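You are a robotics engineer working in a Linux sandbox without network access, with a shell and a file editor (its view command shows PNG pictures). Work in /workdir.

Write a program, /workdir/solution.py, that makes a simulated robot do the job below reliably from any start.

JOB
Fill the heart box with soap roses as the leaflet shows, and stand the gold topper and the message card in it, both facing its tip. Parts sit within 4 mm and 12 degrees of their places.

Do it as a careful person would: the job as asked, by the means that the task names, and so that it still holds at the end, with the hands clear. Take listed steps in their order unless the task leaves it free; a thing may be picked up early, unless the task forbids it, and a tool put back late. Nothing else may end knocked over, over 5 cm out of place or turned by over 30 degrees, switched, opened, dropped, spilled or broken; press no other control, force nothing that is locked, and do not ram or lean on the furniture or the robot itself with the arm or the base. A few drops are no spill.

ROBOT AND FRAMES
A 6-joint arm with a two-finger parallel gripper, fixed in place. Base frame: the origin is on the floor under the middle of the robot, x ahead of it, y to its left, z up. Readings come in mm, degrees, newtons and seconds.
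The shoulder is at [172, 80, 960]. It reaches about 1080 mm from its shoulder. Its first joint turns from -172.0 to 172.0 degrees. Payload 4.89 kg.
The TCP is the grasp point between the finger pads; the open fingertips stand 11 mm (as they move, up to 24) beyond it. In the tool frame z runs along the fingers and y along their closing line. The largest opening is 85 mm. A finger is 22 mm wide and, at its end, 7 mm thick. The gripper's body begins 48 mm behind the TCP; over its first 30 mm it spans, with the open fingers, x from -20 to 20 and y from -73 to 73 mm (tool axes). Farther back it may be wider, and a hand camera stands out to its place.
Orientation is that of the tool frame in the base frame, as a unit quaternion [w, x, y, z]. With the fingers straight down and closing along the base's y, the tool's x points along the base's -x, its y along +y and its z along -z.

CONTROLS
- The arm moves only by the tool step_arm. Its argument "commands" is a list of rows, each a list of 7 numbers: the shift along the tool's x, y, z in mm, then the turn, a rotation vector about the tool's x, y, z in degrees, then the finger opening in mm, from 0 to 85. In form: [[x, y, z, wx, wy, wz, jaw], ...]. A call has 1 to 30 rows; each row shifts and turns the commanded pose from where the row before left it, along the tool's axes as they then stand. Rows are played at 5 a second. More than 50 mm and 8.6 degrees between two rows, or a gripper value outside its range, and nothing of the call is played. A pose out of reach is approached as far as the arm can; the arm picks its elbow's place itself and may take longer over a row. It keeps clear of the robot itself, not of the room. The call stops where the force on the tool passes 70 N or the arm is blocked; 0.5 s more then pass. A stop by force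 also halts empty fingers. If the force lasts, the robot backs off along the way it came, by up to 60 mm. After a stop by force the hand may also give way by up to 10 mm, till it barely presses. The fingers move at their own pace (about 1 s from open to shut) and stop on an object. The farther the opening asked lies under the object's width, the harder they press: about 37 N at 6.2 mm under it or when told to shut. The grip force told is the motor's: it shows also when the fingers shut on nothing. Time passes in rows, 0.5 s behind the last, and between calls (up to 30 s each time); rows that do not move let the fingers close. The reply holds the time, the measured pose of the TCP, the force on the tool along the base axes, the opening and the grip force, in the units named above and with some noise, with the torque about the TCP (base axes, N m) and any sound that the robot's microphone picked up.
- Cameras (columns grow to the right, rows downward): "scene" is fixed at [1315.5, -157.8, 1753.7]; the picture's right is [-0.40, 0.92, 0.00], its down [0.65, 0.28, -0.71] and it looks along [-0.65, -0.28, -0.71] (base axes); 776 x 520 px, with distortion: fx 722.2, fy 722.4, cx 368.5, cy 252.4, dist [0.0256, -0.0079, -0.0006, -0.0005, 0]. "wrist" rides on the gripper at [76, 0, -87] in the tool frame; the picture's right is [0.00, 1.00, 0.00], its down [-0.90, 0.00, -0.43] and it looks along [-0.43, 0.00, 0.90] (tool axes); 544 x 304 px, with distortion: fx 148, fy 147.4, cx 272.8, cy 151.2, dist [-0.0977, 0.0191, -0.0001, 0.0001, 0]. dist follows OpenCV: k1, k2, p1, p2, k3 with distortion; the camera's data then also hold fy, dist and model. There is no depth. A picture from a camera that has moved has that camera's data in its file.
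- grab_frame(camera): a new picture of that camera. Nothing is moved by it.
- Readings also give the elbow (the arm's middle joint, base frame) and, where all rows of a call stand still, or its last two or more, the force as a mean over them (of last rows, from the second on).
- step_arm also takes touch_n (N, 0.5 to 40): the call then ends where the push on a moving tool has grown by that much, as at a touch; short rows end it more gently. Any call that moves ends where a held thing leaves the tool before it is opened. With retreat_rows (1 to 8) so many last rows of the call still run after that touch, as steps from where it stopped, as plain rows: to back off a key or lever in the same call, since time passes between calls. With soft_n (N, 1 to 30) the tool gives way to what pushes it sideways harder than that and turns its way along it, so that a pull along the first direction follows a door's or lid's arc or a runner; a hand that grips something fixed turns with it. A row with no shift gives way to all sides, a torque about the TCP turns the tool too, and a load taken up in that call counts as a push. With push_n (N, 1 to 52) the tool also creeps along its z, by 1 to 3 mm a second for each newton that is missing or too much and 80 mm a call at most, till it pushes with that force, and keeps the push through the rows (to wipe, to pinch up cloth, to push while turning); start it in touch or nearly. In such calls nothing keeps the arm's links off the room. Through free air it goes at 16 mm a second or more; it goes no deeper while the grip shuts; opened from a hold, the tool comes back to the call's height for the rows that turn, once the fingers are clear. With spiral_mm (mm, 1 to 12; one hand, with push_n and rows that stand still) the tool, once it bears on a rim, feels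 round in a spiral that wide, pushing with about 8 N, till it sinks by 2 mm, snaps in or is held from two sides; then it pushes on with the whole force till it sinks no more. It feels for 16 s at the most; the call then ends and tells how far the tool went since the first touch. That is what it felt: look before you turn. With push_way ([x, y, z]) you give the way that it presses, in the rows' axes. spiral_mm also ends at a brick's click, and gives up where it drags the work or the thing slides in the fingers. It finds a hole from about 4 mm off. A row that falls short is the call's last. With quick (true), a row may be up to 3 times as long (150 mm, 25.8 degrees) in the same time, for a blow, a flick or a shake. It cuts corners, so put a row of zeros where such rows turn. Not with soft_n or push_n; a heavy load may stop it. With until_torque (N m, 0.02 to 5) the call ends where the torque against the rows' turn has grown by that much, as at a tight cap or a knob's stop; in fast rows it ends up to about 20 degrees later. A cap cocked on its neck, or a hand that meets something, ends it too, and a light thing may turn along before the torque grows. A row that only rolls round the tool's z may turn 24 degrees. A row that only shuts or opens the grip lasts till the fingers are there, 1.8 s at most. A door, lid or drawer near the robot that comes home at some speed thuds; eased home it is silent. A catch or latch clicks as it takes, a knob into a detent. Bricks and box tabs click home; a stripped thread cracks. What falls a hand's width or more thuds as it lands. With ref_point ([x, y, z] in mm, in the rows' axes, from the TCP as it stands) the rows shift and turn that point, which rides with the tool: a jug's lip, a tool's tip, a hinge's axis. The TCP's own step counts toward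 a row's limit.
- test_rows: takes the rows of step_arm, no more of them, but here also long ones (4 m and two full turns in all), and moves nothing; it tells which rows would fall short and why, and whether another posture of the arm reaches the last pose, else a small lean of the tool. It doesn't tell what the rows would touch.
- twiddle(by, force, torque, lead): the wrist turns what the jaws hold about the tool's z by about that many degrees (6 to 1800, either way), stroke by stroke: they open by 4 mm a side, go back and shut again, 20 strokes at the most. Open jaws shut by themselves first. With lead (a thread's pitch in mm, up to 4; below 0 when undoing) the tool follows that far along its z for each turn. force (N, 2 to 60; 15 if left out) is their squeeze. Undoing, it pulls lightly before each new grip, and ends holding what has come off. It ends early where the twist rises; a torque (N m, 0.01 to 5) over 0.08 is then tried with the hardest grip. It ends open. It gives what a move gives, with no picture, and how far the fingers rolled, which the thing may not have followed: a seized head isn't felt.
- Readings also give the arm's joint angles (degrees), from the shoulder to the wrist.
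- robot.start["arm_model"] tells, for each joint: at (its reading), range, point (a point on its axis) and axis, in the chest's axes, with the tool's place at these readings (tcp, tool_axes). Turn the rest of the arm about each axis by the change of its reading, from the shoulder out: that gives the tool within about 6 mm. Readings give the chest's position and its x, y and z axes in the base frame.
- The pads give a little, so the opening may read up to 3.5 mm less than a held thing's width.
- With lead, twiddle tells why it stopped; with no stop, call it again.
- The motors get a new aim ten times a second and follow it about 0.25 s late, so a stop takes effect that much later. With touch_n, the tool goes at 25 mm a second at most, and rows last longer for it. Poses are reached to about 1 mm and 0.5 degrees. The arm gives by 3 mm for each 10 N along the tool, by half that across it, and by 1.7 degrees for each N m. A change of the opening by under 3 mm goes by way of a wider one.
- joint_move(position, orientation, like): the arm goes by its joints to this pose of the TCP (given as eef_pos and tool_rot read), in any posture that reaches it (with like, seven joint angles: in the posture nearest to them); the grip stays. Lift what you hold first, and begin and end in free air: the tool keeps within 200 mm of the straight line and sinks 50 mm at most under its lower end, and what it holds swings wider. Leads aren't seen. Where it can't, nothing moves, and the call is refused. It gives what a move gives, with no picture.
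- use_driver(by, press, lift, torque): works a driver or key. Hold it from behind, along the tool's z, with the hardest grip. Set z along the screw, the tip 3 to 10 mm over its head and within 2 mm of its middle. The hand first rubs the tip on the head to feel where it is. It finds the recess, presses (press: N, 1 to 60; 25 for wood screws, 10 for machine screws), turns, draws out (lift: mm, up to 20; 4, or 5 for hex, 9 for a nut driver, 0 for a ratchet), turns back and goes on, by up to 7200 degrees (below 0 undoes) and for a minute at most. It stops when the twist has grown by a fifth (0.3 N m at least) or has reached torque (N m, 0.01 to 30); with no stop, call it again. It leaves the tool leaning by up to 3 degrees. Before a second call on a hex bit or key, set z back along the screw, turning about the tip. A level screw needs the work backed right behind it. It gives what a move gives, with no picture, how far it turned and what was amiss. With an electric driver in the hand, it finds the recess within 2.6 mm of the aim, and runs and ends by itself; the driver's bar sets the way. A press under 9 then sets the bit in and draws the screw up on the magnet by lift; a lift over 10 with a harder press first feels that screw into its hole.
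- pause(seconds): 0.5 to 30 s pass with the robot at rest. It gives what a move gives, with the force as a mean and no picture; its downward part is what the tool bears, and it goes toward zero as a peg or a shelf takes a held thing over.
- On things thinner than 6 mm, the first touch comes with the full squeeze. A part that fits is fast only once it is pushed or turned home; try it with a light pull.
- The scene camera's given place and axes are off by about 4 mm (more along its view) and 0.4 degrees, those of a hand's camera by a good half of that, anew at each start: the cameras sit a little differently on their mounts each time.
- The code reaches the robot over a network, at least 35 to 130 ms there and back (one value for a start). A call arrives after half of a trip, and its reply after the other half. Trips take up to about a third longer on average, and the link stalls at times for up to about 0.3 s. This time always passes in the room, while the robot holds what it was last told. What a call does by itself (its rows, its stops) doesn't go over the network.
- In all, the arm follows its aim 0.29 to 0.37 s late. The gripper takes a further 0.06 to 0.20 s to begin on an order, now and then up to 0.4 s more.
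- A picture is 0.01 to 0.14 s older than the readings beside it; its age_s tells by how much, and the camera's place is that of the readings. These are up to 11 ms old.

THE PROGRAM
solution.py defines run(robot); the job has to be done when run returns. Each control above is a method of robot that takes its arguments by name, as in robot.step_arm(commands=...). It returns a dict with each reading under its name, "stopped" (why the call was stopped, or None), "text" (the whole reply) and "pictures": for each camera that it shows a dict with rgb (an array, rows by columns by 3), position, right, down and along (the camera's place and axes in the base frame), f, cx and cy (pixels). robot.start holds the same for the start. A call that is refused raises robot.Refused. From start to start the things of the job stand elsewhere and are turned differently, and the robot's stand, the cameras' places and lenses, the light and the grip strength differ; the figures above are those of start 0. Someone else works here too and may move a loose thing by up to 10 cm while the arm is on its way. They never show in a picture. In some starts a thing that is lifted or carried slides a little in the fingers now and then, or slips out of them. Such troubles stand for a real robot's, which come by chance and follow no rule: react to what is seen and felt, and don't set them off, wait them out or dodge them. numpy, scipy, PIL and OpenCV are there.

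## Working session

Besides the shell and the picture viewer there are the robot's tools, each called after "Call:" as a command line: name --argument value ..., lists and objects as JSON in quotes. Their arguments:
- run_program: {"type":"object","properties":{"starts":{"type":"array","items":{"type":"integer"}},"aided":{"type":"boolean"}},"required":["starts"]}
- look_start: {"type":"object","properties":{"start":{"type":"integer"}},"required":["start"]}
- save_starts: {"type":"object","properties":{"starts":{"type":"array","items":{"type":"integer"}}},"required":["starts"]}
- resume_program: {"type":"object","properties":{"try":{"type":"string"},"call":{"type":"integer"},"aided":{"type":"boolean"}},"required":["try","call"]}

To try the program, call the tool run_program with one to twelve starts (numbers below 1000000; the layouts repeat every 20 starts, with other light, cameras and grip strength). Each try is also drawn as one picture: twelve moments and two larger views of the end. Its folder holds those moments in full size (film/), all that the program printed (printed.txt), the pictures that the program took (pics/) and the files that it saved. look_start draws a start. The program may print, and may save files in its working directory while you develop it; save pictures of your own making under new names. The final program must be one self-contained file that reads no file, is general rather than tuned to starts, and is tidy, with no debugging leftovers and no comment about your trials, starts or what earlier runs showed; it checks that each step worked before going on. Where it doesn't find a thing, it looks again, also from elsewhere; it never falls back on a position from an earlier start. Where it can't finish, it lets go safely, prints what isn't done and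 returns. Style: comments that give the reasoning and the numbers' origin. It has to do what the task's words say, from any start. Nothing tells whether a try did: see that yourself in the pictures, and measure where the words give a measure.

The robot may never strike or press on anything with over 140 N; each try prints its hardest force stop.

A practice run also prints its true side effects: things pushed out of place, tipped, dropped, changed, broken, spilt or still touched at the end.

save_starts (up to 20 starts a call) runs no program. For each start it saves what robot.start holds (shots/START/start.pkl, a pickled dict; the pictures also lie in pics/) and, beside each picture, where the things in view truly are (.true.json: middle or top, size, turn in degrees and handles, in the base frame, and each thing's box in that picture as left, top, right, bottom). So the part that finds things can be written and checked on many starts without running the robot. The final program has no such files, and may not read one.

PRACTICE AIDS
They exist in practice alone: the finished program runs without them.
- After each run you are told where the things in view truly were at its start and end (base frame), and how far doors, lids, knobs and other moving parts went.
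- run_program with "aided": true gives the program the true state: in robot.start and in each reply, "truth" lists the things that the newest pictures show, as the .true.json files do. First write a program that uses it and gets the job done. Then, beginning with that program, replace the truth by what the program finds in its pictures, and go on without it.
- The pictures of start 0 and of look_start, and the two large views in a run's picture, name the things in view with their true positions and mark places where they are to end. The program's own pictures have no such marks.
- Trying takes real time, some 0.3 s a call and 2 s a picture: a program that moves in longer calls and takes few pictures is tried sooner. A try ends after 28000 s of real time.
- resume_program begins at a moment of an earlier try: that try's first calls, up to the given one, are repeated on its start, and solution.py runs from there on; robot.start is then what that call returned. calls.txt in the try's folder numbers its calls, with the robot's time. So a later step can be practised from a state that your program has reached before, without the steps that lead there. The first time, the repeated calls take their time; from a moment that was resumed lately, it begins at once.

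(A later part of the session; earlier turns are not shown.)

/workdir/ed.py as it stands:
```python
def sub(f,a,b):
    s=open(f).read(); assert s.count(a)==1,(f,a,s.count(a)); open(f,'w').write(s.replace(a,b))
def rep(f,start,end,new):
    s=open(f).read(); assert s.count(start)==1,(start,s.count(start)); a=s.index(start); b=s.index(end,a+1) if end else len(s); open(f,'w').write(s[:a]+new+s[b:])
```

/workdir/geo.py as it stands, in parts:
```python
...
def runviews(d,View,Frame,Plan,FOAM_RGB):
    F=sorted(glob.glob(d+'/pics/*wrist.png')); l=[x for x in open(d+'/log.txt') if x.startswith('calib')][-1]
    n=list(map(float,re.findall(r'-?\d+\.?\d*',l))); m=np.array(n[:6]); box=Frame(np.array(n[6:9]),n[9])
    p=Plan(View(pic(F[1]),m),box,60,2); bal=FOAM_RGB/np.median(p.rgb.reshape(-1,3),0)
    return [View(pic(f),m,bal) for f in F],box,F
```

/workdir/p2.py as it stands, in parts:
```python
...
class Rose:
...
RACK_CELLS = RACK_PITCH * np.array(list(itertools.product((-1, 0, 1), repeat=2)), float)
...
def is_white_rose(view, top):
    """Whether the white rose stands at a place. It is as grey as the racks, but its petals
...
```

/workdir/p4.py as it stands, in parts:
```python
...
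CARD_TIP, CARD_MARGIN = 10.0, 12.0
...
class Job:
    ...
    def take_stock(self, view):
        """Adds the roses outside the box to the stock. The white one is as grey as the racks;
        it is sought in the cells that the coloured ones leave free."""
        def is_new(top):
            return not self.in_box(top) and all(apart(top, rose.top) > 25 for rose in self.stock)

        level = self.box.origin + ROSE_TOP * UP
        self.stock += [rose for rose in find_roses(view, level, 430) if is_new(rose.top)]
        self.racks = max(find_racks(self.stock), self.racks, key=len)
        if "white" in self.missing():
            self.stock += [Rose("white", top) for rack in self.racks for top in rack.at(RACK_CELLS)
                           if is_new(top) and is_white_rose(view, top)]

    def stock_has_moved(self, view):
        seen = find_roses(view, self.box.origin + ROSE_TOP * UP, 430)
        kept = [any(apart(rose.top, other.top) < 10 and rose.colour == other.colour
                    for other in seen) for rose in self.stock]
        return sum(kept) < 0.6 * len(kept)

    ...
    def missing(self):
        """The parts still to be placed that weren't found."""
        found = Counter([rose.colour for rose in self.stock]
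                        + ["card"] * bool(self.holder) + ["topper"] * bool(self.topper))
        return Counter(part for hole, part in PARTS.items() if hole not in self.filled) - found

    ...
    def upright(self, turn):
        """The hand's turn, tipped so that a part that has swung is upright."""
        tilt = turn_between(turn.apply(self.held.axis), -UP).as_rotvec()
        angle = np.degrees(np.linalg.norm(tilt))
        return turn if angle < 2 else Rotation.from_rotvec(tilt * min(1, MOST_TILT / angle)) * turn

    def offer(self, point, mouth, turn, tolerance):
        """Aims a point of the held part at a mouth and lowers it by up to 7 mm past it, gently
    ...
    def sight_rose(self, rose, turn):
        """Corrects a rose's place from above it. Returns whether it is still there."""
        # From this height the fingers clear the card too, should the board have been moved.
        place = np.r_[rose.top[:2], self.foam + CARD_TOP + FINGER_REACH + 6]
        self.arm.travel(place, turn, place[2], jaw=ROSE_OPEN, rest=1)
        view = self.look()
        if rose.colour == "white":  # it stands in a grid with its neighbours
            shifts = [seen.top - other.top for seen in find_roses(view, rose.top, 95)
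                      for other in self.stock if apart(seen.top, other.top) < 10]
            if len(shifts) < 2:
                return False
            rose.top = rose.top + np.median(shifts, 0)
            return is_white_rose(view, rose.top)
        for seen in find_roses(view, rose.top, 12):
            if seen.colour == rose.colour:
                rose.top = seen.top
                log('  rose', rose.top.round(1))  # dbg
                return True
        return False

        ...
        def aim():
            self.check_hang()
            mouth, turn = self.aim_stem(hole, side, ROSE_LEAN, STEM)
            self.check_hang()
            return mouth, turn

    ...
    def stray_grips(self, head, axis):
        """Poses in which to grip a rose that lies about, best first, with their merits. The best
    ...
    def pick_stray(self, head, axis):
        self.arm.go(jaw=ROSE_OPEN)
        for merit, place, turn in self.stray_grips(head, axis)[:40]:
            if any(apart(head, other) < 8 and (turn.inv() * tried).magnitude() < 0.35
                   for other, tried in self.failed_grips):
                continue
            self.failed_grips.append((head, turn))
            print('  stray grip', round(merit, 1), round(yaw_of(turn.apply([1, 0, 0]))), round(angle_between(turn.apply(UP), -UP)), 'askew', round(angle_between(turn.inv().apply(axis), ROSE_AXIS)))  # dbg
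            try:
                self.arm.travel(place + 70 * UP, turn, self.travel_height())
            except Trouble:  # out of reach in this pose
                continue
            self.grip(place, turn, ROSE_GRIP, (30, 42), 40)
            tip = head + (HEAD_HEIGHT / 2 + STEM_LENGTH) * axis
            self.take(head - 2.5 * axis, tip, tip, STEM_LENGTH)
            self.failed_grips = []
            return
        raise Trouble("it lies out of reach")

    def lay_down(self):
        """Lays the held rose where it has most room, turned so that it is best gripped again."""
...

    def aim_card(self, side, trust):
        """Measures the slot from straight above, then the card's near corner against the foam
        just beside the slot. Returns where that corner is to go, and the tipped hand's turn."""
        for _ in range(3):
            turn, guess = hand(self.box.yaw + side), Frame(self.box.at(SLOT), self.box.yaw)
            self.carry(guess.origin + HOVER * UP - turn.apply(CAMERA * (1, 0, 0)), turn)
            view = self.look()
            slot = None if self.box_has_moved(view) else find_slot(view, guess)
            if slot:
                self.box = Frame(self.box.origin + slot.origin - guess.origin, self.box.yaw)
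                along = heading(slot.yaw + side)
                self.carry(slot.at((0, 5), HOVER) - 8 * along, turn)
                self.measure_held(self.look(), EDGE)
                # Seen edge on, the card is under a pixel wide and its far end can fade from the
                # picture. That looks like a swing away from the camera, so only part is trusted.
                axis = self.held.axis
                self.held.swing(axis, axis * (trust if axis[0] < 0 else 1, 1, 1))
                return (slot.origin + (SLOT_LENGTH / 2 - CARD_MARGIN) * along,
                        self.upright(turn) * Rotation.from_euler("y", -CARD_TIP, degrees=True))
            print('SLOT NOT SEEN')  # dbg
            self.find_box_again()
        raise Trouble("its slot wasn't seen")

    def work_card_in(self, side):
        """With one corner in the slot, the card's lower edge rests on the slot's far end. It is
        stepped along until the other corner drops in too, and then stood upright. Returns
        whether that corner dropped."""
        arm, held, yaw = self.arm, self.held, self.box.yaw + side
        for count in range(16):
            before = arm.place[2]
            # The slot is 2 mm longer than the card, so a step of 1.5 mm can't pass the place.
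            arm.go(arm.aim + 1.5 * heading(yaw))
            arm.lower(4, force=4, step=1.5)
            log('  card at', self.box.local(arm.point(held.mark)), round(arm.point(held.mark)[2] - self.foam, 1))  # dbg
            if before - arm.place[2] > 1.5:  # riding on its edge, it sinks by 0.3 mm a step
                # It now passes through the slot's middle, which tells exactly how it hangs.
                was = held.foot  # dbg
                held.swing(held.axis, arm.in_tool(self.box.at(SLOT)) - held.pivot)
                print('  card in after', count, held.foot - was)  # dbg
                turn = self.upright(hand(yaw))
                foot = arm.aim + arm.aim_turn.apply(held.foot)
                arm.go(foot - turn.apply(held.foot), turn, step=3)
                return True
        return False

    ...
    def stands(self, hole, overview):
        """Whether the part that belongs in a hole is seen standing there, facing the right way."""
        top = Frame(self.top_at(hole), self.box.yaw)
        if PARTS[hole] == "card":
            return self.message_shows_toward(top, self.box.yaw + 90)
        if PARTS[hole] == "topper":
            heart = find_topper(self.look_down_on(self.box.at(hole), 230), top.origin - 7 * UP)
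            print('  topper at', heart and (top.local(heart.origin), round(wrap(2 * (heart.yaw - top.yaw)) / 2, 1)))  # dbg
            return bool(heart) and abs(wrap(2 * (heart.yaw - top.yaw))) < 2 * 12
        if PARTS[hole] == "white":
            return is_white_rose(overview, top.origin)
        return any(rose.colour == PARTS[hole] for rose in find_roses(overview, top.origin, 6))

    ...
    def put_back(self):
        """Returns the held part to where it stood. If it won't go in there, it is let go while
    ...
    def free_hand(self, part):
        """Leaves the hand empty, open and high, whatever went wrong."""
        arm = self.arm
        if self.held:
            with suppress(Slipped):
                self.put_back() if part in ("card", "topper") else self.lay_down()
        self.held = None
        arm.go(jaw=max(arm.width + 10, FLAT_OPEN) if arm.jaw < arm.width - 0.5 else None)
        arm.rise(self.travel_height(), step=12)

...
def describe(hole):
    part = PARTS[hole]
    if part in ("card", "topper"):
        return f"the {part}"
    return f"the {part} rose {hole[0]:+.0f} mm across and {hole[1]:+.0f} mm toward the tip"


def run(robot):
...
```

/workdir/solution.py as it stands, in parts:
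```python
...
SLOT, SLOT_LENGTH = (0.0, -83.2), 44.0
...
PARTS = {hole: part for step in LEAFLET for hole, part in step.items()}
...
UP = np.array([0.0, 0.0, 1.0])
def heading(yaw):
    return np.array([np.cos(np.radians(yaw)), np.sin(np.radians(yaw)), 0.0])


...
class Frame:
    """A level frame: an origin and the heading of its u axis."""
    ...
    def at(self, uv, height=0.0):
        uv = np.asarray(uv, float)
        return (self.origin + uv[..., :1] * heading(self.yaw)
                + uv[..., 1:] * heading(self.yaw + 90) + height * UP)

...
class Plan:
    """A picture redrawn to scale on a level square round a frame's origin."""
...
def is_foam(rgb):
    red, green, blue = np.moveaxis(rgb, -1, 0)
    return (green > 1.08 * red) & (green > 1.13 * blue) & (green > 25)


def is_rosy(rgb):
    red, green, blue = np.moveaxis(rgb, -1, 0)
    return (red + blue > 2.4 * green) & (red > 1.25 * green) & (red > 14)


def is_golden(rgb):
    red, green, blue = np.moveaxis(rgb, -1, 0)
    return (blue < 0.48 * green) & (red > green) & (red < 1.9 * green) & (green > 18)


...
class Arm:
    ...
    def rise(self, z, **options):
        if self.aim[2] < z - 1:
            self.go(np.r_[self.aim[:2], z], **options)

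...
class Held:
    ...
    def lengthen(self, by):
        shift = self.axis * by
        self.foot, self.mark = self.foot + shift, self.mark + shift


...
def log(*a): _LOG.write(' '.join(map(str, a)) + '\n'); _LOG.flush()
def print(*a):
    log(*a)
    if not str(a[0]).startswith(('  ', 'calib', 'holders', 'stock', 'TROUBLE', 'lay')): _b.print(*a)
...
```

```bash
cd /workdir && cat p2.py
```

```text
@dataclass(eq=False)
class Rose:
    colour: str
    top: np.ndarray  # the middle of the top of its head


def find_roses(view, around, reach):
    """The red, pink and yellow roses whose tops are level with a point, near that point."""
    # Seen at a slant, a head's outline is centred on a point about 7 mm under its top.
    plan = Plan(view, Frame(around - 7 * UP, 0.0), reach + 35, 1.5)
    head, ring = plan.disc(16), plan.disc(28)
    roses = []
    for mask, yellow in ((is_rosy(plan.rgb), False), (is_golden(plan.rgb), True)):
        inner, outer = (cv2.filter2D(mask.astype(np.float32), -1, k.astype(np.float32))
                        for k in (head, ring))
        fit = ndimage.gaussian_filter((1.5 * inner - 0.5 * outer) / head.sum(), 1.5)
        for peak in np.argwhere((fit > 0.55) & (fit == ndimage.maximum_filter(fit, 21))):
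            middle = plan.points[tuple(peak)]
            for _ in range(3):
                middle = plan.middle(mask & (np.linalg.norm(plan.points - middle, axis=-1) < 24))
            red, green, _ = plan.rgb[np.linalg.norm(plan.points - middle, axis=-1) < 12].mean(0)
            colour = "yellow" if yellow else "red" if red > 2.7 * green else "pink"
            if apart(middle, around) < reach:
                roses.append(Rose(colour, middle + 7 * UP))
    return roses


RACK_CELLS = RACK_PITCH * np.array(list(itertools.product((-1, 0, 1), repeat=2)), float)


def find_racks(roses):
    """The frames of the 3 x 3 grids in which most of these roses stand."""
    tops, racks = [rose.top for rose in roses], []
    while True:
        best_count, best = 5, None
        for a, b in itertools.combinations(tops, 2):
            if abs(apart(a, b) - RACK_PITCH) > 7:
                continue
            for cell in RACK_CELLS:
                rack = Frame(Frame(a, yaw_of(b - a)).at(cell), yaw_of(b - a))
                count = sum(min(apart(place, top) for top in tops) < 12
                            for place in rack.at(RACK_CELLS))
                if count > best_count:
                    best_count, best = count, rack
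        if best is None:
            return racks
        pairs = [(cell, top) for cell in RACK_CELLS for top in tops
                 if apart(best.at(cell), top) < 15]
        racks.append(fit_frame(best, *zip(*pairs)))
        tops = [top for top in tops if abs(best.local(top)).max() > 1.4 * RACK_PITCH]


def fit_frame(frame, model, seen, stiffness=0.0):
    """The level frame that best lays the model's points on those seen. stiffness (mm for each
    degree) holds the old yaw where the points are too few or too close to tell a new one."""
    def misfit(x):
        fitted = Frame(np.r_[x[:2], frame.origin[2]], x[2])
        return np.r_[(fitted.at(model) - seen)[:, :2].ravel(), stiffness * (x[2] - frame.yaw)]

    x = least_squares(misfit, np.r_[frame.origin[:2], frame.yaw], loss="soft_l1", f_scale=0.7).x
    return Frame(np.r_[x[:2], frame.origin[2]], x[2])


def is_white_rose(view, top):
    """Whether the white rose stands at a place. It is as grey as the racks, but its petals
    give a grain of 0.05 and more, and a bare rack under 0.035."""
    plan = Plan(view, Frame(top - 3 * UP, 0.0), 20, 1.0)
    head = np.linalg.norm(plan.uv, axis=-1) < 16
    shade = np.log(plan.rgb.mean(-1))
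    grain = np.percentile(abs(shade - ndimage.gaussian_filter(shade, 3))[head], 60)
    coloured = is_foam(plan.rgb) | is_rosy(plan.rgb) | is_golden(plan.rgb)
    log('  white?', top.round(), round(float(grain), 3), coloured[head].mean().round(2), np.median(plan.rgb[head]))  # dbg
    return grain > 0.04 and coloured[head].mean() < 0.3 and np.median(plan.rgb[head]) > 42


def find_grey_blocks(view, around, reach):
    """The middles of grey patches on wood, as small as the stand or the holder with its sides."""
    plan = Plan(view, Frame(around, 0.0), reach, 2.0)
    mask = cv2.morphologyEx(is_grey(plan.rgb).astype(np.uint8), cv2.MORPH_OPEN, plan.disc(5))
    labels, count = ndimage.label(cv2.morphologyEx(mask, cv2.MORPH_CLOSE, plan.disc(4)))
    wood, blocks = is_wood(plan.rgb), []
    for label in range(1, count + 1):
        patch = labels == label
        if 500 < patch.sum() * plan.cell ** 2 < 5000:
            away = ndimage.distance_transform_edt(~patch) * plan.cell
            # The blocks read about 120; stray patches on the fingers or the floor, under 80.
            if wood[(away > 5) & (away < 20)].mean() > 0.55 and np.median(plan.rgb[patch]) > 88:
                blocks.append(plan.middle(patch))
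    return sorted(blocks, key=lambda block: apart(block, around))


def find_holder(view, around):
    """The frame of the card's holder (u along its slit), seen from straight above, or None."""
    plan = Plan(view, Frame(around, 0.0), 75, 1.0)
    # Holder and card, which hides part of it, are both bluer than the board.
    pale = plan.rgb[..., 2] > 0.76 * plan.rgb[..., 0]
    score, holder = plan.match(pale, rectangle(*HOLDER_SIZE), 8, 28)
    print('  holder score', round(float(score), 2), holder)  # dbg
    if score < 0.65:
        return None
    # A card twisted by over a degree jams in the slit. The true yaw is the one along which the
    # edges of holder, slit and card, averaged over their length, come out sharpest.
    grid = np.stack(np.meshgrid(np.arange(-28, 28.1, 0.5), np.arange(-24, 24.1, 0.25)), -1)
    yaws = holder.yaw + np.arange(-8, 8.05, 0.1)
    sharpness = [np.sum(np.diff(view.colours(Frame(holder.origin, yaw).at(grid))[..., 2].mean(1)) ** 2)
                 for yaw in yaws]
    return Frame(holder.origin, yaws[np.argmax(ndimage.gaussian_filter1d(sharpness, 5))])


def find_topper(view, around):
    """The frame of the topper's heart (u along its face), or None. From above it is a bar that
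    is yellower than the board, glints and all."""
    plan = Plan(view, Frame(around, 0.0), 36, 0.5)
    yellow = plan.rgb[..., 1] - plan.rgb[..., 2]
    gold = np.clip(yellow / np.percentile(yellow, 65) - 1.15, 0, 0.3) / 0.3
    score, heart = plan.match(gold, rectangle(HEART_WIDTH, 5), 4, 15)
    print('  topper score', round(float(score), 2), heart)  # dbg
    return heart if score > 0.4 else None


def shows_message(view, top):
    """Whether red writing shows on a card. top: the frame of its top edge (u along it).
    The writing lies 10 to 25 mm under that edge and reads 1.14 or more; blank card, 1.01."""
    across, under = np.meshgrid(np.arange(-14, 14, 0.5), np.arange(8, 32, 0.5))
    rgb = view.colours(top.at(np.stack([across, 0 * across], -1)) - under[..., None] * UP)
    paper, ink = np.percentile((rgb[..., 0] + rgb[..., 2]) / (2 * rgb[..., 1]), [30, 97])
    print('  message', round(float(paper), 2), round(float(ink / paper), 3))  # dbg
    return 0.88 < paper < 1.05 and ink > 1.06 * paper


def find_slot(view, guess):
    """The frame of the card's slot near a guess of it, or None."""
    plan = Plan(view, guess, 40, 0.5)
    near = (abs(plan.uv[..., 0]) < SLOT_LENGTH / 2 + 7) & (abs(plan.uv[..., 1]) < 7)
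    dark = dark_marks(plan) * near
    labels, count = ndimage.label((dark > 0.5 * dark.max()) & ~is_rosy(plan.rgb))
    if dark.max() < 0.3 or count == 0:
        return None
    line = labels == 1 + np.argmax(np.bincount(labels.ravel())[1:])
    u, v = plan.uv[line].T
    slope, offset = np.polyfit(u, v, 1, w=np.sqrt(dark[line]))
    ends = np.percentile(u, [2, 98])
    print('  slot', ends.round(1), round(offset, 2), round(np.degrees(slope), 2), dark.max().round(2))  # dbg
    if abs(ends[1] - ends[0] - SLOT_LENGTH) > 5:
        return None
    middle = ends.mean()
    return Frame(guess.at((middle, offset + slope * middle)), guess.yaw + np.degrees(slope))


def greenness(rgb):
    """High on a stem, zero on foam whether lit or shaded, and about -0.4 on grey and wood."""
    red, green, blue = np.moveaxis(rgb / FOAM_RGB, -1, 0)
    return (2 * green - red - blue) / (green + 0.3)  # the 0.3 keeps down the grain in the dark


def warmth(rgb):
    """High on gold, and zero on foam whether lit or shaded."""
    red, green, _ = np.moveaxis(rgb / FOAM_RGB, -1, 0)
    return red - green


def paleness(rgb):
    """Higher on the card than on foam and on any rose."""
    return (rgb / FOAM_RGB)[..., ::2].min(-1)


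@dataclass
class Line:
    """How the thin lower end of a held part shows against the foam."""
    contrast: Callable
    length: float  # how much of it the camera sees
    swing: float   # how far its end may have swung along the pads
    roll: float    # and from one pad toward the other, which only a round head allows


STEM = Line(lambda rgb: greenness(rgb).clip(0), 10, 16, 16)
SPIKE = Line(warmth, 10, 18, 5)
EDGE = Line(paleness, 40, 24, 5)


def find_end(view, root, end, line):
    """The pixel at which a line that runs from root toward end really ends, or None. There its
    last stretch stands out most from its flanks, and what lies beyond it least."""
    contrast = line.contrast(view.rgb)
    tip, base, inner = view.pixels([end, root, end + unit(root - end) * line.length])
    scale = view.lens[0, 0] / np.linalg.norm(end - view.eye)
    shifts = [np.arange(-reach * scale, reach * scale, 0.2) for reach in (line.roll, line.swing)]
    tips = tip + np.stack(np.meshgrid(*shifts), -1).reshape(-1, 1, 2)
    along = (tips - base) / np.linalg.norm(tips - base, axis=-1, keepdims=True)
    aside = along[..., ::-1] * (1, -1)

    def sample(pixels):
        return ndimage.map_coordinates(contrast, pixels.T[::-1], order=1).T

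    def ridge(first, last):
        stretch = tips + along * np.linspace(first, last, 10)[:, None]
        flanks = np.maximum(sample(stretch - 4 * aside), sample(stretch + 4 * aside))
        return sample(stretch) - flanks

    # Only an unbroken line can be the part, which rules out holes. The parts give 0.15 and
    # more, bare foam 0.03. Of the ends of such lines, the true one has the sharpest step.
    body = ridge(-np.linalg.norm(tip - inner), -2).min(1)
    log('  body', round(float(body.max()), 3))  # dbg
    if body.max() < 0.07:
        return None
    step = ridge(-2.5, 0).mean(1) - ridge(0, 2.5).mean(1).clip(0)
    best = np.argmax(np.where(body >= 0.4 * body.max(), step, -np.inf))
    # Sideways, the middle of the last few pixels is more exact than the best step.
    sides = np.linspace(-3, 3, 25)
    last = tips[best] + along[best] * np.linspace(-5, -1, 9)[:, None]
    profile = sample(last[:, None] + aside[best] * sides[:, None]).mean(0)
    weights = (profile - (profile.max() + max(profile[0], profile[-1])) / 2).clip(1e-9)
    return tips[best, 0] + aside[best, 0] * np.average(sides, weights=weights)


def stray_marks(view, colour, standing, racks, scale):
    """Where a picture shows petals of this colour, and where a stem or its cup, leaving out
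    the standing roses whose tops are given. scale: pixels to a mm."""
    red, green, blue = np.moveaxis(view.rgb, -1, 0)
    # A head's outline, with 2 mm to spare, and the cup under it.
    rose = np.array([radius * heading(yaw) - under * UP for yaw in range(0, 360, 30)
                     for under, radius in ((0, 20.5), (12, 20.5), (HEAD_HEIGHT, 11))])
    free = np.ones(red.shape, bool)
    for top in standing:
        free &= ~view.covered_by(top + rose)
    labels, _ = ndimage.label((greenness(view.rgb) > 0.15) & free)
    # The holes in the foam are as green, but cover under 40 square mm.
    stem = (labels > 0) & (np.bincount(labels.ravel())[labels] > 60 * scale ** 2)
    if colour == "white":  # it has about a tenth less blue for its red than the racks
        tops = [view.covered_by(rack.at(RACK_CELLS, RACK_TOP - ROSE_TOP)) for rack in racks]
        grey = is_grey(view.rgb) & np.any(tops, 0)
        coolness = blue / np.maximum(red, 1)
        coolness /= np.median(coolness[grey]) if grey.any() else 1
        petals = ((coolness > 0.8) & (coolness < 0.96) & (green > 55)
                  & (abs(red + blue - 2 * green) < 0.16 * green))
    else:
        petals = is_rosy(view.rgb) & ((red > 2.7 * green) == (colour == "red"))
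    return np.stack([petals & free, stem], -1).astype(np.float32)


def find_head(views, marks, plan, allowed):
    """The middle of a stray head, however it lies and on whatever, and how well it fits. It is
    the point, from the board up, on which the marks of all views meet."""
    def within(radius, shares):  # the marked area round each cell, in units of a head's
        area = cv2.filter2D(shares, -1, plan.disc(radius).astype(np.float32))
        return area / plan.disc(16).sum()

    fits = []
    for height in np.arange(BOARD_TOP + 8, HEAD_HEIGHT + 20, 2 * plan.cell):
        points = plan.points + height * UP
        petals, stem = np.mean([view.sample(mark, points) for view, mark in zip(views, marks)],
                               0).transpose(2, 0, 1)
        inside, round_about = within(16, petals), within(26, petals)
        # The cup may cover part of the head. It and the stem count only beside petals.
        green = 0.5 * within(16, stem) + 1.5 * np.minimum(within(34, stem), 0.15)
        fit = 1.5 * inside - 0.5 * round_about + green * np.minimum(inside / 0.2, 1)
        fit = ndimage.gaussian_filter(fit, 2.5 / plan.cell) * allowed
        fits.append((fit.max(), points[np.unravel_index(fit.argmax(), fit.shape)]))
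    return max(fits, key=lambda fit: fit[0])


def find_stem(views, head, ground):
    """The direction of a stray rose's stem. ground: the greenness of what it lies on. Where
    none shows, it is taken to be hidden under the head."""
    axes = np.array([np.sin(tilt) * heading(yaw) - np.cos(tilt) * UP
                     for yaw in range(0, 360, 6) for tilt in np.radians(range(35, 180, 8))])
    stems, fit = head + axes[:, None] * np.linspace(20, 34, 8)[:, None], 0
    for view in views:
        aside = np.cross(axes, head - view.eye)[:, None]
        aside *= 7 / np.linalg.norm(aside, axis=-1, keepdims=True)
        stem, left, right = (np.maximum(greenness(view.colours(stems + side * aside)), ground)
                             for side in (0, -1, 1))
        fit = fit + (stem - (left + right) / 2).mean(1) / len(views)
    print('  stem', round(float(fit.max()), 3), round(yaw_of(axes[fit.argmax()])), round(np.degrees(np.arccos(-axes[fit.argmax()][2]))))  # dbg
    return axes[fit.argmax()] if fit.max() > 0.08 else -UP
```

```bash
cd /workdir && cat p1.py; cat geo.py; cat build.py; cat dbg.py; cat ed.py
```

```text
"""Fills the heart box with soap roses, then stands the card and the topper in it.

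The box is found first. Its holes calibrate the hand camera and its foam gives the white
balance and the working height. Every part is then looked at before it is gripped, measured
again as it hangs in the fingers, and let go only when its depth shows that it is seated.

Lengths are in mm, angles in degrees and forces in N. The sizes of the parts were measured
on the parts themselves; where they stand is always taken from the pictures.
"""
import itertools
from collections import Counter
from contextlib import suppress
from dataclasses import dataclass
from functools import partial
from typing import Callable

import cv2
import numpy as np
from scipy import ndimage
from scipy.optimize import least_squares
from scipy.spatial.transform import Rotation

# The box, in its own frame: origin on the foam at the middle hole, v toward the tip, u across.
HOLE_PITCH = 47.0
TOPPER_HOLE = (-89.8, -87.8)
SLOT, SLOT_LENGTH = (0.0, -83.2), 44.0
HALF_OUTLINE = [(0, -103), (22, -121), (38, -127), (60, -130), (84, -124), (102, -112),
                (116, -92), (121, -78), (130, -22), (127, 0), (110, 23), (22, 114), (6, 125)]
OUTLINE = np.array(HALF_OUTLINE + [(-u, v) for u, v in HALF_OUTLINE[:0:-1]], np.float32)
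FOAM_RGB = np.array([115.0, 150.0, 110.0])  # the foam in a light in which the racks are grey


def roses_at(colour, *cells):
    return {(i * HOLE_PITCH, j * HOLE_PITCH): colour for i, j in cells}


# The leaflet's steps, in its order: which part goes where. Roses are given in hole pitches.
LEAFLET = [
    {**roses_at("white", (0, 0)), **roses_at("pink", (1, -1), (1, 0), (-1, -1), (-1, 0), (0, 1))},
    roses_at("red", (0, -1), (1, -2), (2, -1), (2, 0), (1, 1), (-1, -2), (-2, -1), (-2, 0),
             (-1, 1), (0, 2)),
    {SLOT: "card", TOPPER_HOLE: "topper"}]
PARTS = {hole: part for step in LEAFLET for hole, part in step.items()}
HOLES = [hole for hole in PARTS if hole != SLOT]

# The parts and what holds them. All stand on one board, so heights are given from the foam.
HEAD_RADIUS, HEAD_HEIGHT, STEM_LENGTH = 18.5, 27.0, 22.0
BOARD_TOP, RIM_TOP = -42.0, 6.0
RACK_PITCH, RACK_SIZE, RACK_TOP = 58.0, 160.0, -20.0
ROSE_TOP = RACK_TOP + HEAD_HEIGHT
HOLDER_SIZE, HOLDER_TOP = (66.0, 32.0), -32.0
CARD_WIDTH, CARD_HEIGHT, CARD_TOP, CARD_DEPTH = 42.0, 120.0, 74.0, 26.0
HEART_WIDTH, TOPPER_HEIGHT, TOPPER_TOP, TOPPER_DEPTH = 42.0, 99.0, 57.0, 22.0
SEATED_TOP = {"white": HEAD_HEIGHT, "pink": HEAD_HEIGHT, "red": HEAD_HEIGHT,
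              "card": CARD_HEIGHT - CARD_DEPTH, "topper": TOPPER_HEIGHT - TOPPER_DEPTH}

SHOULDER, ARM_REACH = np.array([172.0, 80.0, 960.0]), 1080.0

UP = np.array([0.0, 0.0, 1.0])


def heading(yaw):
    return np.array([np.cos(np.radians(yaw)), np.sin(np.radians(yaw)), 0.0])


def yaw_of(vector):
    return np.degrees(np.arctan2(vector[1], vector[0]))


def wrap(angle):
    return (angle + 180.0) % 360.0 - 180.0


def apart(a, b):
    """The distance of two points as seen from above."""
    return np.hypot(a[0] - b[0], a[1] - b[1])


def unit(vector):
    return vector / np.linalg.norm(vector)


def rectangle(length, width):
    return np.array([(-1, -1), (1, -1), (1, 1), (-1, 1)]) * (length / 2, width / 2)


def along_edges(polygon, gap):
    """Points round a polygon, at most `gap` apart."""
    return np.vstack([np.linspace(a, b, int(apart(a, b) / gap) + 1, endpoint=False)
                      for a, b in zip(polygon, np.roll(polygon, -1, 0))])


@dataclass
class Frame:
    """A level frame: an origin and the heading of its u axis."""
    origin: np.ndarray
    yaw: float

    def at(self, uv, height=0.0):
        uv = np.asarray(uv, float)
        return (self.origin + uv[..., :1] * heading(self.yaw)
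                + uv[..., 1:] * heading(self.yaw + 90) + height * UP)

    def local(self, points):
        return (points - self.origin) @ np.stack([heading(self.yaw), heading(self.yaw + 90)], 1)


# ---------------------------------------------------------------------------- pictures

class View:
    """A picture and its camera. mount: shift and turn of the camera from its given place."""

    def __init__(self, picture, mount=np.zeros(6), balance=np.ones(3)):
        self.picture = picture
        self.rgb = np.ascontiguousarray(picture["rgb"] * balance, np.float32)
        given = Rotation.from_matrix(
            np.stack([picture["right"], picture["down"], picture["along"]], 1))
        self.eye = np.asarray(picture["position"], float) + given.apply(mount[:3])
        self.axes = (given * Rotation.from_rotvec(np.radians(mount[3:]))).as_matrix()
        self.lens = np.array([[picture["f"], 0, picture["cx"]],
                              [0, picture["fy"], picture["cy"]], [0, 0, 1]])
        self.dist = np.asarray(picture["dist"], float)

    def pixels(self, points):
        local = (np.asarray(points, float) - self.eye) @ self.axes
        depth = np.maximum(local[..., 2], 1e-3)
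        x, y = local[..., 0] / depth, local[..., 1] / depth
        k1, k2, p1, p2, k3 = self.dist
        r2 = x * x + y * y
        radial = 1 + r2 * (k1 + r2 * (k2 + r2 * k3))
        bent = np.stack([x * radial + 2 * p1 * x * y + p2 * (r2 + 2 * x * x),
                         y * radial + 2 * p2 * x * y + p1 * (r2 + 2 * y * y)], -1)
        return np.clip(bent * self.lens.diagonal()[:2] + self.lens[:2, 2], -1e4, 1e4)

    def on_level(self, pixels, z):
        """Where the rays of these pixels meet the level z."""
        flat = cv2.undistortPointsIter(np.asarray(pixels, float).reshape(-1, 1, 2), self.lens,
                                       self.dist, None, None, (cv2.TERM_CRITERIA_COUNT, 40, 0))
        rays = np.c_[flat.reshape(-1, 2), np.ones(len(flat))] @ self.axes.T
        return self.eye + rays * ((z - self.eye[2]) / rays[:, 2:])

    def sample(self, image, points):
        """What an image of the picture's size holds toward a 2D array of points; 0 off it."""
        pixels = self.pixels(points).astype(np.float32)
        return cv2.remap(image, pixels[..., 0], pixels[..., 1], cv2.INTER_CUBIC)

    def colours(self, points):
        return np.maximum(self.sample(self.rgb, points), 1.0)

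    def covered_by(self, corners):
        """The pixels that a convex body covers."""
        hull = cv2.convexHull(self.pixels(corners).round().astype(np.int32))
        return cv2.fillConvexPoly(np.zeros(self.rgb.shape[:2], np.uint8), hull, 1) > 0


class Plan:
    """A picture redrawn to scale on a level square round a frame's origin."""

    def __init__(self, view, frame, half, cell):
        steps = np.arange(-round(half / cell), round(half / cell) + 1) * cell
        self.cell = cell
        self.uv = np.stack(np.meshgrid(steps, steps), -1)
        self.points = frame.at(self.uv)
        self.rgb = view.colours(self.points)

    def middle(self, weights):
        return np.tensordot(weights, self.points, 2) / weights.sum()

    def disc(self, radius):
        size = 2 * round(radius / self.cell) + 1
        return cv2.getStructuringElement(cv2.MORPH_ELLIPSE, (size, size))

    def kernel(self, outline, yaw, margin):
        """Weights that reward what lies inside an outline and punish what lies just outside.
        A mask that fills the outline exactly sums to 1."""
        half = int((np.linalg.norm(outline, axis=1).max() + margin) / self.cell) + 1
        corners = Frame(np.zeros(3), yaw).at(outline)[:, :2] / self.cell + half
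        inside = cv2.fillPoly(np.zeros((2 * half + 1,) * 2, np.uint8),
                              [np.round(corners * 16).astype(np.int32)], 1, shift=4)
        return np.float32((2.0 * inside - cv2.dilate(inside, self.disc(margin))) / inside.sum())

    def match(self, mask, outline, margin, reach, yaws=range(-180, 180, 10)):
        """The score and frame of the outline's best fit to a mask, within reach of the middle."""
        too_far = np.linalg.norm(self.uv, axis=-1) > reach

        def best_at(yaw):
            fit = cv2.filter2D(mask.astype(np.float32), -1, self.kernel(outline, yaw, margin),
                               borderType=cv2.BORDER_CONSTANT)
            fit[too_far] = -1
            return fit.max(), Frame(self.points[np.unravel_index(fit.argmax(), fit.shape)], yaw)

        _, coarse = max(map(best_at, yaws), key=lambda fit: fit[0])
        return max(map(best_at, coarse.yaw + np.arange(-6.0, 7.0)), key=lambda fit: fit[0])


# Colours are told by their ratios, which shadow and exposure leave alone. Balanced, the foam
# reads 115/150/110, red 60/12/13, pink 90/53/65, yellow 95/72/17, the racks 95/95/95 and the
# board 135/113/80. The limits lie about midway between these.

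def is_foam(rgb):
    red, green, blue = np.moveaxis(rgb, -1, 0)
    return (green > 1.08 * red) & (green > 1.13 * blue) & (green > 25)


def is_rosy(rgb):
    red, green, blue = np.moveaxis(rgb, -1, 0)
    return (red + blue > 2.4 * green) & (red > 1.25 * green) & (red > 14)


def is_golden(rgb):
    red, green, blue = np.moveaxis(rgb, -1, 0)
    return (blue < 0.48 * green) & (red > green) & (red < 1.9 * green) & (green > 18)


def is_grey(rgb):
    red, green, blue = np.moveaxis(rgb, -1, 0)
    neutral = (blue > 0.85 * red) & (abs(red + blue - 2 * green) < 0.16 * green)
    return neutral & (green > 25) & (green < 160)  # brighter: the card, or glare on the table


def is_wood(rgb):
    red, green, blue = np.moveaxis(rgb, -1, 0)
    return (red > green) & (red < 1.45 * green) & (blue < 0.88 * green) & (blue > 0.5 * green)


# ---------------------------------------------------------------------------- finding things

def match_box(view, around, reach, yaws=range(-180, 180, 10)):
    """The heart that best holds the green near a point on the foam's level, and its score."""
    plan = Plan(view, Frame(around, 0.0), reach + 160, 3.0)
    return plan.match(is_foam(plan.rgb), OUTLINE, 24, reach, yaws)


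def find_empty_box(view):
    """The empty box at any height, or None. A green patch has the foam's area on one level
    only; there it must also have its shape, which the mat and the leaflet's drawings lack."""
    mask = is_foam(cv2.GaussianBlur(view.rgb, (0, 0), 1))
    contours, _ = cv2.findContours(mask.astype(np.uint8), cv2.RETR_EXTERNAL, cv2.CHAIN_APPROX_NONE)
    best_score, best = 0.75, None
    for contour in contours:
        if cv2.contourArea(contour) < 1000:
            continue
        rim = view.on_level(contour, view.eye[2] - 1000) - view.eye
        area = cv2.contourArea(rim[:, :2].astype(np.float32))
        middle = view.eye + rim.mean(0) * np.sqrt(cv2.contourArea(OUTLINE) / area)
        if np.linalg.norm(middle - SHOULDER) < ARM_REACH:
            score, box = match_box(view, middle, 60)
            if score > best_score:
                best_score, best = score, box
    return best


def dark_marks(plan):
    """By what fraction each cell is darker than the foam round it. Closing over 14 mm wipes
    out holes (5 mm) and the slot, and keeps shadows and roses, which thus don't count."""
    green = plan.rgb[..., 1]
    return 1 - green / cv2.morphologyEx(green, cv2.MORPH_CLOSE, plan.disc(7))


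def find_hole(view, guess, reach):
    """The middle of the dark dot on foam nearest to a guess, or None."""
    if view.eye[2] - guess[2] < 0.55 * apart(view.eye, guess):  # too flat a view smears it
        return None
    plan = Plan(view, Frame(guess, 0.0), reach + 12, 0.5)
    dark, foam = dark_marks(plan), is_foam(plan.rgb)
    labels, count = ndimage.label(dark > 0.2)
    dots = []
    for label in range(1, count + 1):
        spot = labels == label
        if dark[spot].max() < 0.33:
            continue
        core = spot & (dark > 0.45 * dark[spot].max())
        middle = plan.middle(core * (dark - 0.45 * dark[spot].max()))
        away = np.linalg.norm(plan.points - middle, axis=-1)
        if (apart(middle, guess) < reach and away[core].max() < 6.5 and core.sum() > 16
                and foam[(away > 5) & (away < 8)].mean() > 0.7):
            dots.append(middle)
    return min(dots, key=lambda dot: apart(dot, guess), default=None)


def find_holes(view, box, holes, reach):
    found = {hole: find_hole(view, box.at(hole), reach) for hole in holes}
    return {hole: place for hole, place in found.items() if place is not None}


def calibrate(pictures, box):
    """The hand camera's mount error and the box's frame that together best explain the holes
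    in several pictures. Returns them with the median misfit in pixels."""
    mount = np.zeros(6)
    # The first round uses the first picture alone, to which the guess of the box belongs.
    for used, reach in ((pictures[:1], 14), (pictures, 16), (pictures, 5)):
        sightings = []
        for picture in used:
            view = View(picture, mount)
            found = find_holes(view, box, HOLES, reach)
            if len(found) >= 6:
                sightings.append((picture, list(found), view.pixels(list(found.values()))))
        if len(sightings) < min(3, len(used)):
            return mount, box, np.inf

        def misfit(x):
            frame = Frame(x[6:9], x[9])
            errors = [(View(picture, x[:6]).pixels(frame.at(holes)) - pixels).ravel()
                      for picture, holes, pixels in sightings]
            # A weak pull to the given mount: 4 mm or 0.3 degrees count as a tenth of a pixel.
            return np.concatenate(errors + [x[:3] * 0.1 / 4, x[3:6] * 0.1 / 0.3])

        fit = least_squares(misfit, np.r_[mount, box.origin, box.yaw], loss="soft_l1", f_scale=0.2)
        mount, box = fit.x[:6], Frame(fit.x[6:9], fit.x[9])
    return mount, box, np.median(abs(fit.fun))
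import numpy as np, cv2, pickle
def project(c,P):
    P=np.asarray(P,float); d=P-np.asarray(c['position'])
    z=d@np.asarray(c['along']); x=d@np.asarray(c['right'])/z; y=d@np.asarray(c['down'])/z
    k1,k2,p1,p2,k3=c['dist']; r2=x*x+y*y; k=1+k1*r2+k2*r2**2+k3*r2**3
    xd=x*k+2*p1*x*y+p2*(r2+2*x*x); yd=y*k+p1*(r2+2*y*y)+2*p2*x*y
    return np.stack([c['f']*xd+c['cx'],c['fy']*yd+c['cy']],-1)
def rays(c,uv):
    uv=np.asarray(uv,float).reshape(-1,1,2)
    K=np.array([[c['f'],0,c['cx']],[0,c['fy'],c['cy']],[0,0,1]])
    n=cv2.undistortPointsIter(uv,K,np.asarray(c['dist'],float),None,None,(3,50,1e-8)).reshape(-1,2)
    return n[:,:1]*np.asarray(c['right'])+n[:,1:]*np.asarray(c['down'])+np.asarray(c['along'])
def onplane(c,uv,z):
    r=rays(c,uv); p=np.asarray(c['position']); return p+r*((z-p[2])/r[:,2:3])
def ortho(c,o,ex,ey,w,h,s):
    u,v=np.meshgrid(np.arange(int(w*s))/s,np.arange(int(h*s))/s)
    P=np.asarray(o)+u[...,None]*np.asarray(ex)+v[...,None]*np.asarray(ey)
    uv=project(c,P).astype(np.float32)
    return cv2.remap(c['rgb'],uv[...,0],uv[...,1],cv2.INTER_CUBIC)
def start(i): return pickle.load(open(f'/workdir/shots/{i}/start.pkl','rb'))
import json
def pic(path):
    c=json.load(open(path[:-4]+'.json')); c['rgb']=cv2.imread(path)[:,:,::-1].copy(); return c
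import glob,re
def runviews(d,View,Frame,Plan,FOAM_RGB):
    F=sorted(glob.glob(d+'/pics/*wrist.png')); l=[x for x in open(d+'/log.txt') if x.startswith('calib')][-1]
    n=list(map(float,re.findall(r'-?\d+\.?\d*',l))); m=np.array(n[:6]); box=Frame(np.array(n[6:9]),n[9])
    p=Plan(View(pic(F[1]),m),box,60,2); bal=FOAM_RGB/np.median(p.rgb.reshape(-1,3),0)
    return [View(pic(f),m,bal) for f in F],box,F
import sys,re
s=''.join(open(f'/workdir/p{i}.py').read() for i in (1,2,3,4))
if len(sys.argv)>1 and sys.argv[1]=='final': s=''.join(l for l in s.splitlines(True) if not l.rstrip().endswith('# dbg'))
else: s+='\n'+open('/workdir/dbg.py').read()
if len(sys.argv)>2: s+='\n'+open(sys.argv[2]).read()
open('/workdir/solution.py','w').write(s)
import builtins as _b
_LOG = open('log.txt', 'w'); _CROPS = []
np.set_printoptions(precision=2, suppress=True, linewidth=200, legacy='1.25')
def log(*a): _LOG.write(' '.join(map(str, a)) + '\n'); _LOG.flush()
def print(*a):
    log(*a)
    if not str(a[0]).startswith(('  ', 'calib', 'holders', 'stock', 'TROUBLE', 'lay')): _b.print(*a)
def dbg_crop(view, a, b):
    x, y = int(a[0]) - 24, int(a[1]) - 24
    im = cv2.resize(np.ascontiguousarray(view.picture['rgb'][y:y + 48, x:x + 48, ::-1]), None, fx=4, fy=4, interpolation=cv2.INTER_CUBIC)
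    for p, c in ((a, (255, 0, 0)), (b, (0, 255, 255))): cv2.circle(im, tuple(np.round((p - (x, y) + .5) * 4 - .5).astype(int).tolist()), 1, c, -1)
    _CROPS.append(im); ims = _CROPS + [im * 0] * (-len(_CROPS) % 10)
    cv2.imwrite('ends.png', np.vstack([np.hstack(ims[k:k + 10]) for k in range(0, len(ims), 10)]))
def sub(f,a,b):
    s=open(f).read(); assert s.count(a)==1,(f,a,s.count(a)); open(f,'w').write(s.replace(a,b))
def rep(f,start,end,new):
    s=open(f).read(); assert s.count(start)==1,(start,s.count(start)); a=s.index(start); b=s.index(end,a+1) if end else len(s); open(f,'w').write(s[:a]+new+s[b:])
```

```bash
cd /workdir && ls runs; grep "white?" runs/023_start44/log.txt | head -20; for d in runs/023_start*; do echo $d; grep "white?" $d/log.txt | cut -c1-80 | awk '{print $(NF-2), $(NF-1), $NF}' | tr '\n' ';'; echo; done
```

```text
002_start12
003_start0
004_start0
005_start0
006_start0
006_start1
006_start2
006_start3
006_start4
006_start5
007_start2
008_start13
009_start1
009_start14
009_start17
009_start26
009_start8
009_start9
011_start2
012_start2
013_start2
014_start0
014_start1
014_start4
015_start3
015_start4
015_start5
015_start6
016_start5
017_start47
017_start48
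017_start49
017_start50
017_start51
017_start52
018_start3
019_start3
020_start3
021_start3
021_start6
022_start3
022_start6
023_start40
023_start41
023_start42
023_start43
023_start44
023_start45
023_start46
023_start53
  white? [ 700. -522.  801.] 0.039 0.0 73.011894
  white? [ 700. -522.  801.] 0.038 0.0 74.711975
  white? [ 700. -522.  801.] 0.033 0.0 73.42166
  white? [ 509. -485.  821.] 0.01 1.0 108.9987
  white? [ 508. -483.  821.] 0.052 0.0 75.15487
  white? [ 507. -480.  821.] 0.051 0.0 68.16137
runs/023_start40
0.06 0.0 84.451805;0.1 0.0 76.421745;0.093 0.0 73.783585;0.093 0.0 75.43564;
runs/023_start41
0.05 0.0 78.54057;0.082 0.0 66.70688;0.057 0.03 66.7983;0.072 0.0 68.3936;
runs/023_start42
0.055 0.0 83.2477;0.081 0.0 77.30219;0.064 0.01 80.922165;0.081 0.01 71.15351;
runs/023_start43
0.058 0.0 80.170815;0.093 0.0 78.08676;0.06 0.0 80.68057;0.052 0.0 83.95745;
runs/023_start44
0.039 0.0 73.011894;0.038 0.0 74.711975;0.033 0.0 73.42166;0.01 1.0 108.9987;0.052 0.0 75.15487;0.051 0.0 68.16137;
runs/023_start45
0.051 0.0 77.374054;0.092 0.0 82.07687;0.066 0.06 81.16443;0.066 0.07 72.238396;
runs/023_start46
0.046 0.0 84.15477;0.086 0.0 71.80961;0.06 0.0 84.56843;0.077 0.0 93.35332;
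runs/023_start53
0.077 0.0 107.24092;0.122 0.0 77.98658;0.096 0.19 73.852486;0.097 0.05 56.512054;
```

```bash
cd /workdir && for i in 1 2 3 4; do cp p$i.py p${i}_v23.py; done && python3 - <<'E'
from ed import *
rep('p2.py','def is_white_rose(view, top):','def find_grey_blocks','''def pale_grain(view, top):
    """How grainy a head's place is, or 0 where it is coloured or dark. The white rose is as grey
    as the racks, but from close by its petals give 0.06 and more, and a bare rack under 0.035."""
    plan = Plan(view, Frame(top - 3 * UP, 0.0), 20, 1.0)
    head = np.linalg.norm(plan.uv, axis=-1) < 16
    coloured = is_foam(plan.rgb) | is_rosy(plan.rgb) | is_golden(plan.rgb)
    if coloured[head].mean() > 0.3 or np.median(plan.rgb[head]) < 42:
        return 0.0
    shade = np.log(plan.rgb.mean(-1))
    log('  white?', top.round(), round(float(np.percentile(abs(shade - ndimage.gaussian_filter(shade, 3))[head], 60)), 3))  # dbg
    return np.percentile(abs(shade - ndimage.gaussian_filter(shade, 3))[head], 60)


''')
rep('p4.py','''        if "white" in self.missing():
''','    def stock_has_moved','''        free = [top for rack in self.racks for top in rack.at(RACK_CELLS)
                if is_new(top) and pale_grain(view, top) > 0]
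        if free and "white" in self.missing():
            self.stock.append(Rose("white", max(free, key=partial(pale_grain, view))))

''')
sub('p4.py','''        """Adds the roses outside the box to the stock. The white one is as grey as the racks;
        it is sought in the cells that the coloured ones leave free."""''','''        """Adds the roses outside the box to the stock. The white one barely shows from afar; it
        is taken to be in the grainiest cell that the others leave free, until seen from close."""''')
sub('p4.py','return is_white_rose(view, rose.top)','return pale_grain(view, rose.top) > 0.042')
sub('p4.py','''        if PARTS[hole] == "white":
            return is_white_rose(overview, top.origin)''','''        if PARTS[hole] == "white":  # on green foam, being pale is enough
            return pale_grain(overview, top.origin) > 0''')
sub('p4.py','''                return (slot.origin + (SLOT_LENGTH / 2 - CARD_MARGIN) * along,
                        self.upright(turn) * Rotation.from_euler("y", -CARD_TIP, degrees=True))
''','''                turn = self.upright(turn) * Rotation.from_euler("y", -CARD_TIP, degrees=True)
                mouth = slot.origin + (SLOT_LENGTH / 2 - CARD_MARGIN) * along
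                self.feel_foam(mouth + 5 * heading(slot.yaw + 90), turn)
                return mouth, turn
''')
sub('p4.py','''    def aim_card(self, side, trust):''','''    def feel_foam(self, place, turn):
        """Touches bare foam with the card's corner. The corner sinks only 5 mm into the slot,
        which would pass for a miss if the card had slid down in the fingers unnoticed."""
        early = -self.offer(self.held.mark, place, turn, 1.5)
        print('felt', round(early, 1))  # dbg
        if 1 < early < 14:
            self.held.lengthen(early)
        self.arm.rise(self.arm.aim[2] + 3, step=5)

    def aim_card(self, side, trust):''')
sub('p4.py','''        for count in range(16):''','''        for _ in range(16):''')
sub('p4.py',"print('  card in after', count, held.foot - was)","print('  card in', held.foot - was)")
sub('p4.py','''        for merit, place, turn in self.stray_grips(head, axis)[:40]:''','''        for _, place, turn in self.stray_grips(head, axis)[:40]:''')
sub('p4.py',"print('  stray grip', round(merit, 1), round(yaw_of","print('  stray grip', round(yaw_of")
sub('p4.py','''                self.put_back() if part in ("card", "topper") else self.lay_down()
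''','''                if part in ("card", "topper"):
                    self.put_back()
                else:
                    self.lay_down()
''')
E
grep -n is_white_rose p?.py; python3 build.py && python3 -c "import solution"; python3 build.py final && awk 'length>100{print FILENAME": "FNR": "length}' solution.py; wc -l solution.py; python3 build.py; cat probe.py
```

```text
solution.py: 416: 103
solution.py: 1410: 101
solution.py: 1473: 101
1563 solution.py
_carry=Job.carry; _DONE=set()
def carry(self, foot, turn):
    n=len(self.filled)
    if n in DROPS and n not in _DONE:
        _DONE.add(n)
        place = foot - turn.apply(self.held.foot); h=self.carry_height(place, place[2]-foot[2])
        self.arm.rise(h); p=self.arm.aim+(place-self.arm.aim)*DROPS[n]; p[2]=h
        self.arm.go(p); self.arm.go(jaw=46,rest=3); self.arm.go(jaw=29,rest=2)
        print('DROP',n,p.round()); raise Slipped('test')
    _carry(self, foot, turn)
Job.carry=carry
_find=Job.find_stray
def find_stray(self,colour):
    r=_find(self,colour); t=self.robot.pause(seconds=.5).get('truth') or []
    if r and t:
        x=min(t,key=lambda x:np.linalg.norm(np.array(x['centre'])-r[0])); c=np.array(x['centre'])
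        log('STRAY',colour,r[0].round(),r[1].round(2),'truth',x['name'][:4],c,x.get('tilt'),'c-est',(c-r[0]-11*r[1]).round(1))
    else: print('STRAY',r)
    return r
Job.find_stray=find_stray
describe=lambda hole: PARTS[hole]
def run(robot):
    DROPS.update({0:0.55,1:0.1,2:0.1,3:0.25,4:0.7,5:0.97} if abs(robot.start['pictures']['scene']['f']-F3)<.01 else {0:-0.15,1:-0.1,2:0.6,3:0.85,4:0.8,5:0.05})
    job=Job(robot); job.find_box(); job.survey()
    for hole in list(PARTS)[:N]:
        job.fill(hole)
        if hole not in job.filled: break
    print(len(job.filled))
DROPS={}; N=6
F3=668.9
```

```bash
cd /workdir && sed -n 503,530p runs/023_start44/log.txt | cut -c1-170; grep calib runs/023_start44/log.txt; awk 'NR>455 && NR<480' runs/023_start44/calls.txt | cut -c1-140; python3 - <<'E'
from geo import *; import solution as S
V,box,F=runviews('runs/023_start44',S.View,S.Frame,S.Plan,S.FOAM_RGB)
print((V[3].rgb.mean((0,1))/V[3].picture['rgb'].mean((0,1))).round(4))
E
```

```text
  offered [ 0.3 -0.4 -7.3]
   mv 613.8 [ 507.6 -385.3  818.4] [-0.5  0.5  2.3] w 34.9 14.2 [-0.2, -0.7, -0.3] [0.0, 0.04, 0.0] stopped in row 7: the force on the tool chang
  short -0.1
   mv 615.1 [ 507.1 -384.8  820.7] [0. 0. 0.] w 43.9 0.1 [0.2, 0.2, -0.6] [-0.01, 0.01, -0.01] None
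   mv 616.7 [ 507.1 -384.8  856.7] [-0.6 -0.3  0.5] w 43.9 0.0 [-0.3, 0.3, 0.5] [0.0, -0.02, -0.03] None
   mv 618.0 [ 507.1 -384.8  921.8] [ 0.5 -0.7  0.5] w 43.9 0.0 [-0.1, 0.1, 0.2] [0.01, 0.0, 0.0] None
   mv 620.6 [ 506.9 -540.3 1034.9] [-0.4  0.2  1.7] w 43.9 0.2 [1.0, -0.7, 0.0] [0.01, 0.02, 0.01] None
  box again 0.44 15 [-0.27 -1.06  0.  ] 0.3 from before [0.27 1.06 0.  ] 0.23
   mv 624.6 [ 299.9 -439.3  924.9] [1.2 2.1 1.7] w 43.9 0.1 [0.7, 0.3, -0.6] [-0.02, -0.02, 0.01] None
  holder score 0.81 Frame(origin=array([ 284.57, -381.31,  761.82]), yaw=-184.0)
   mv 627.5 [ 299.9 -439.3  924.9] [1.4 2.  1.7] w 85.2 0.0 [0.4, 0.1, -0.5] [0.01, 0.01, -0.02] None
   mv 629.7 [ 284.7 -332.5  924.1] [-1.1  0.9  1.1] w 85.2 0.0 [0.1, 0.1, -0.2] [-0.05, 0.04, 0.02] None
  message 0.96 1.158
   mv 632.9 [ 284.6 -381.3  921.8] [0.1 0.  0.2] w 85.2 0.0 [-0.8, -0.6, 0.5] [0.03, 0.02, -0.01] None
   mv 634.6 [ 284.6 -381.3  912.8] [0.3 0.2 0.1] w 29.9 0.0 [0.3, -0.4, -0.3] [0.01, 0.0, 0.01] None
   mv 635.7 [ 284.6 -381.3  897.8] [ 0.3 -0.1  0.1] w 29.9 0.0 [0.0, -0.2, 1.2] [-0.01, 0.01, -0.04] None
   mv 637.9 [ 284.6 -381.3  867.8] [0.2 0.1 1. ] w 29.9 0.1 [-1.2, 0.0, -0.6] [0.03, 0.01, 0.01] None
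   mv 639.8 [ 284.6 -381.3  867.8] [0.2 0.2 1. ] w 1.8 17.2 [-0.5, 0.9, 0.2] [0.05, -0.01, 0.01] None
   mv 642.0 [ 284.6 -381.3  885.8] [ 0.5  0.1 -0.5] w 1.8 16.4 [-0.4, -0.4, -0.1] [0.02, 0.02, -0.03] None
   mv 643.1 [ 284.6 -381.3  959.8] [ 0.5 -1.   0.6] w 1.8 17.1 [-0.2, -0.8, -0.9] [0.02, 0.04, 0.02] None
   mv 646.4 [ 583.1 -562.9  959.8] [ 1.5 -0.4  0. ] w 1.8 17.5 [-0.5, 0.7, -0.7] [0.01, -0.02, 0.0] None
   mv 648.7 [ 583.1 -562.9  949.8] [2.  0.7 0.1] w 1.8 17.4 [0.0, 0.4, 0.3] [0.0, -0.03, -0.01] None
  moved? 0.447 0.447
  slot [-21.5  20.5] -0.6 -0.07 0.37
   mv 650.3 [ 583.1 -562.9  959.8] [2.  0.9 0.2] w 1.8 17.5 [0.2, -0.3, 0.1] [0.0, -0.04, 0.04] None
   mv 651.5 [ 514.6 -558.1  959.8] [ 1.8 -0.1 -0.1] w 1.8 16.8 [0.4, 0.7, 0.2] [-0.02, 0.0, 0.02] None
   mv 652.8 [ 514.6 -558.1  949.8] [ 1.3 -1.1 -0.2] w 1.8 17.2 [0.3, 0.1, -0.3] [-0.01, -0.02, -0.02] None
  body 0.454
calib [ 1.69  1.14  4.23 -0.07 -0.06 -0.09] [ 509.4 -485.7  793.8] -0.03 0.059
456 659.6 s step_arm
457 660.7 s step_arm
458 661.9 s step_arm
459 663.0 s step_arm
460 665.0 s step_arm
461 666.2 s step_arm
462 667.1 s step_arm
463 668.5 s step_arm
464 669.9 s step_arm
465 669.9 s grab_frame
466 671.5 s step_arm
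467 672.7 s step_arm
468 674.0 s step_arm
469 674.1 s grab_frame
470 675.4 s step_arm
471 677.5 s step_arm
472 678.6 s step_arm
473 679.8 s step_arm
474 681.9 s step_arm
475 683.1 s step_arm
476 685.2 s step_arm
477 686.3 s step_arm
478 687.5 s step_arm
479 688.6 s step_arm
[1.06 1.06 1.02]
```

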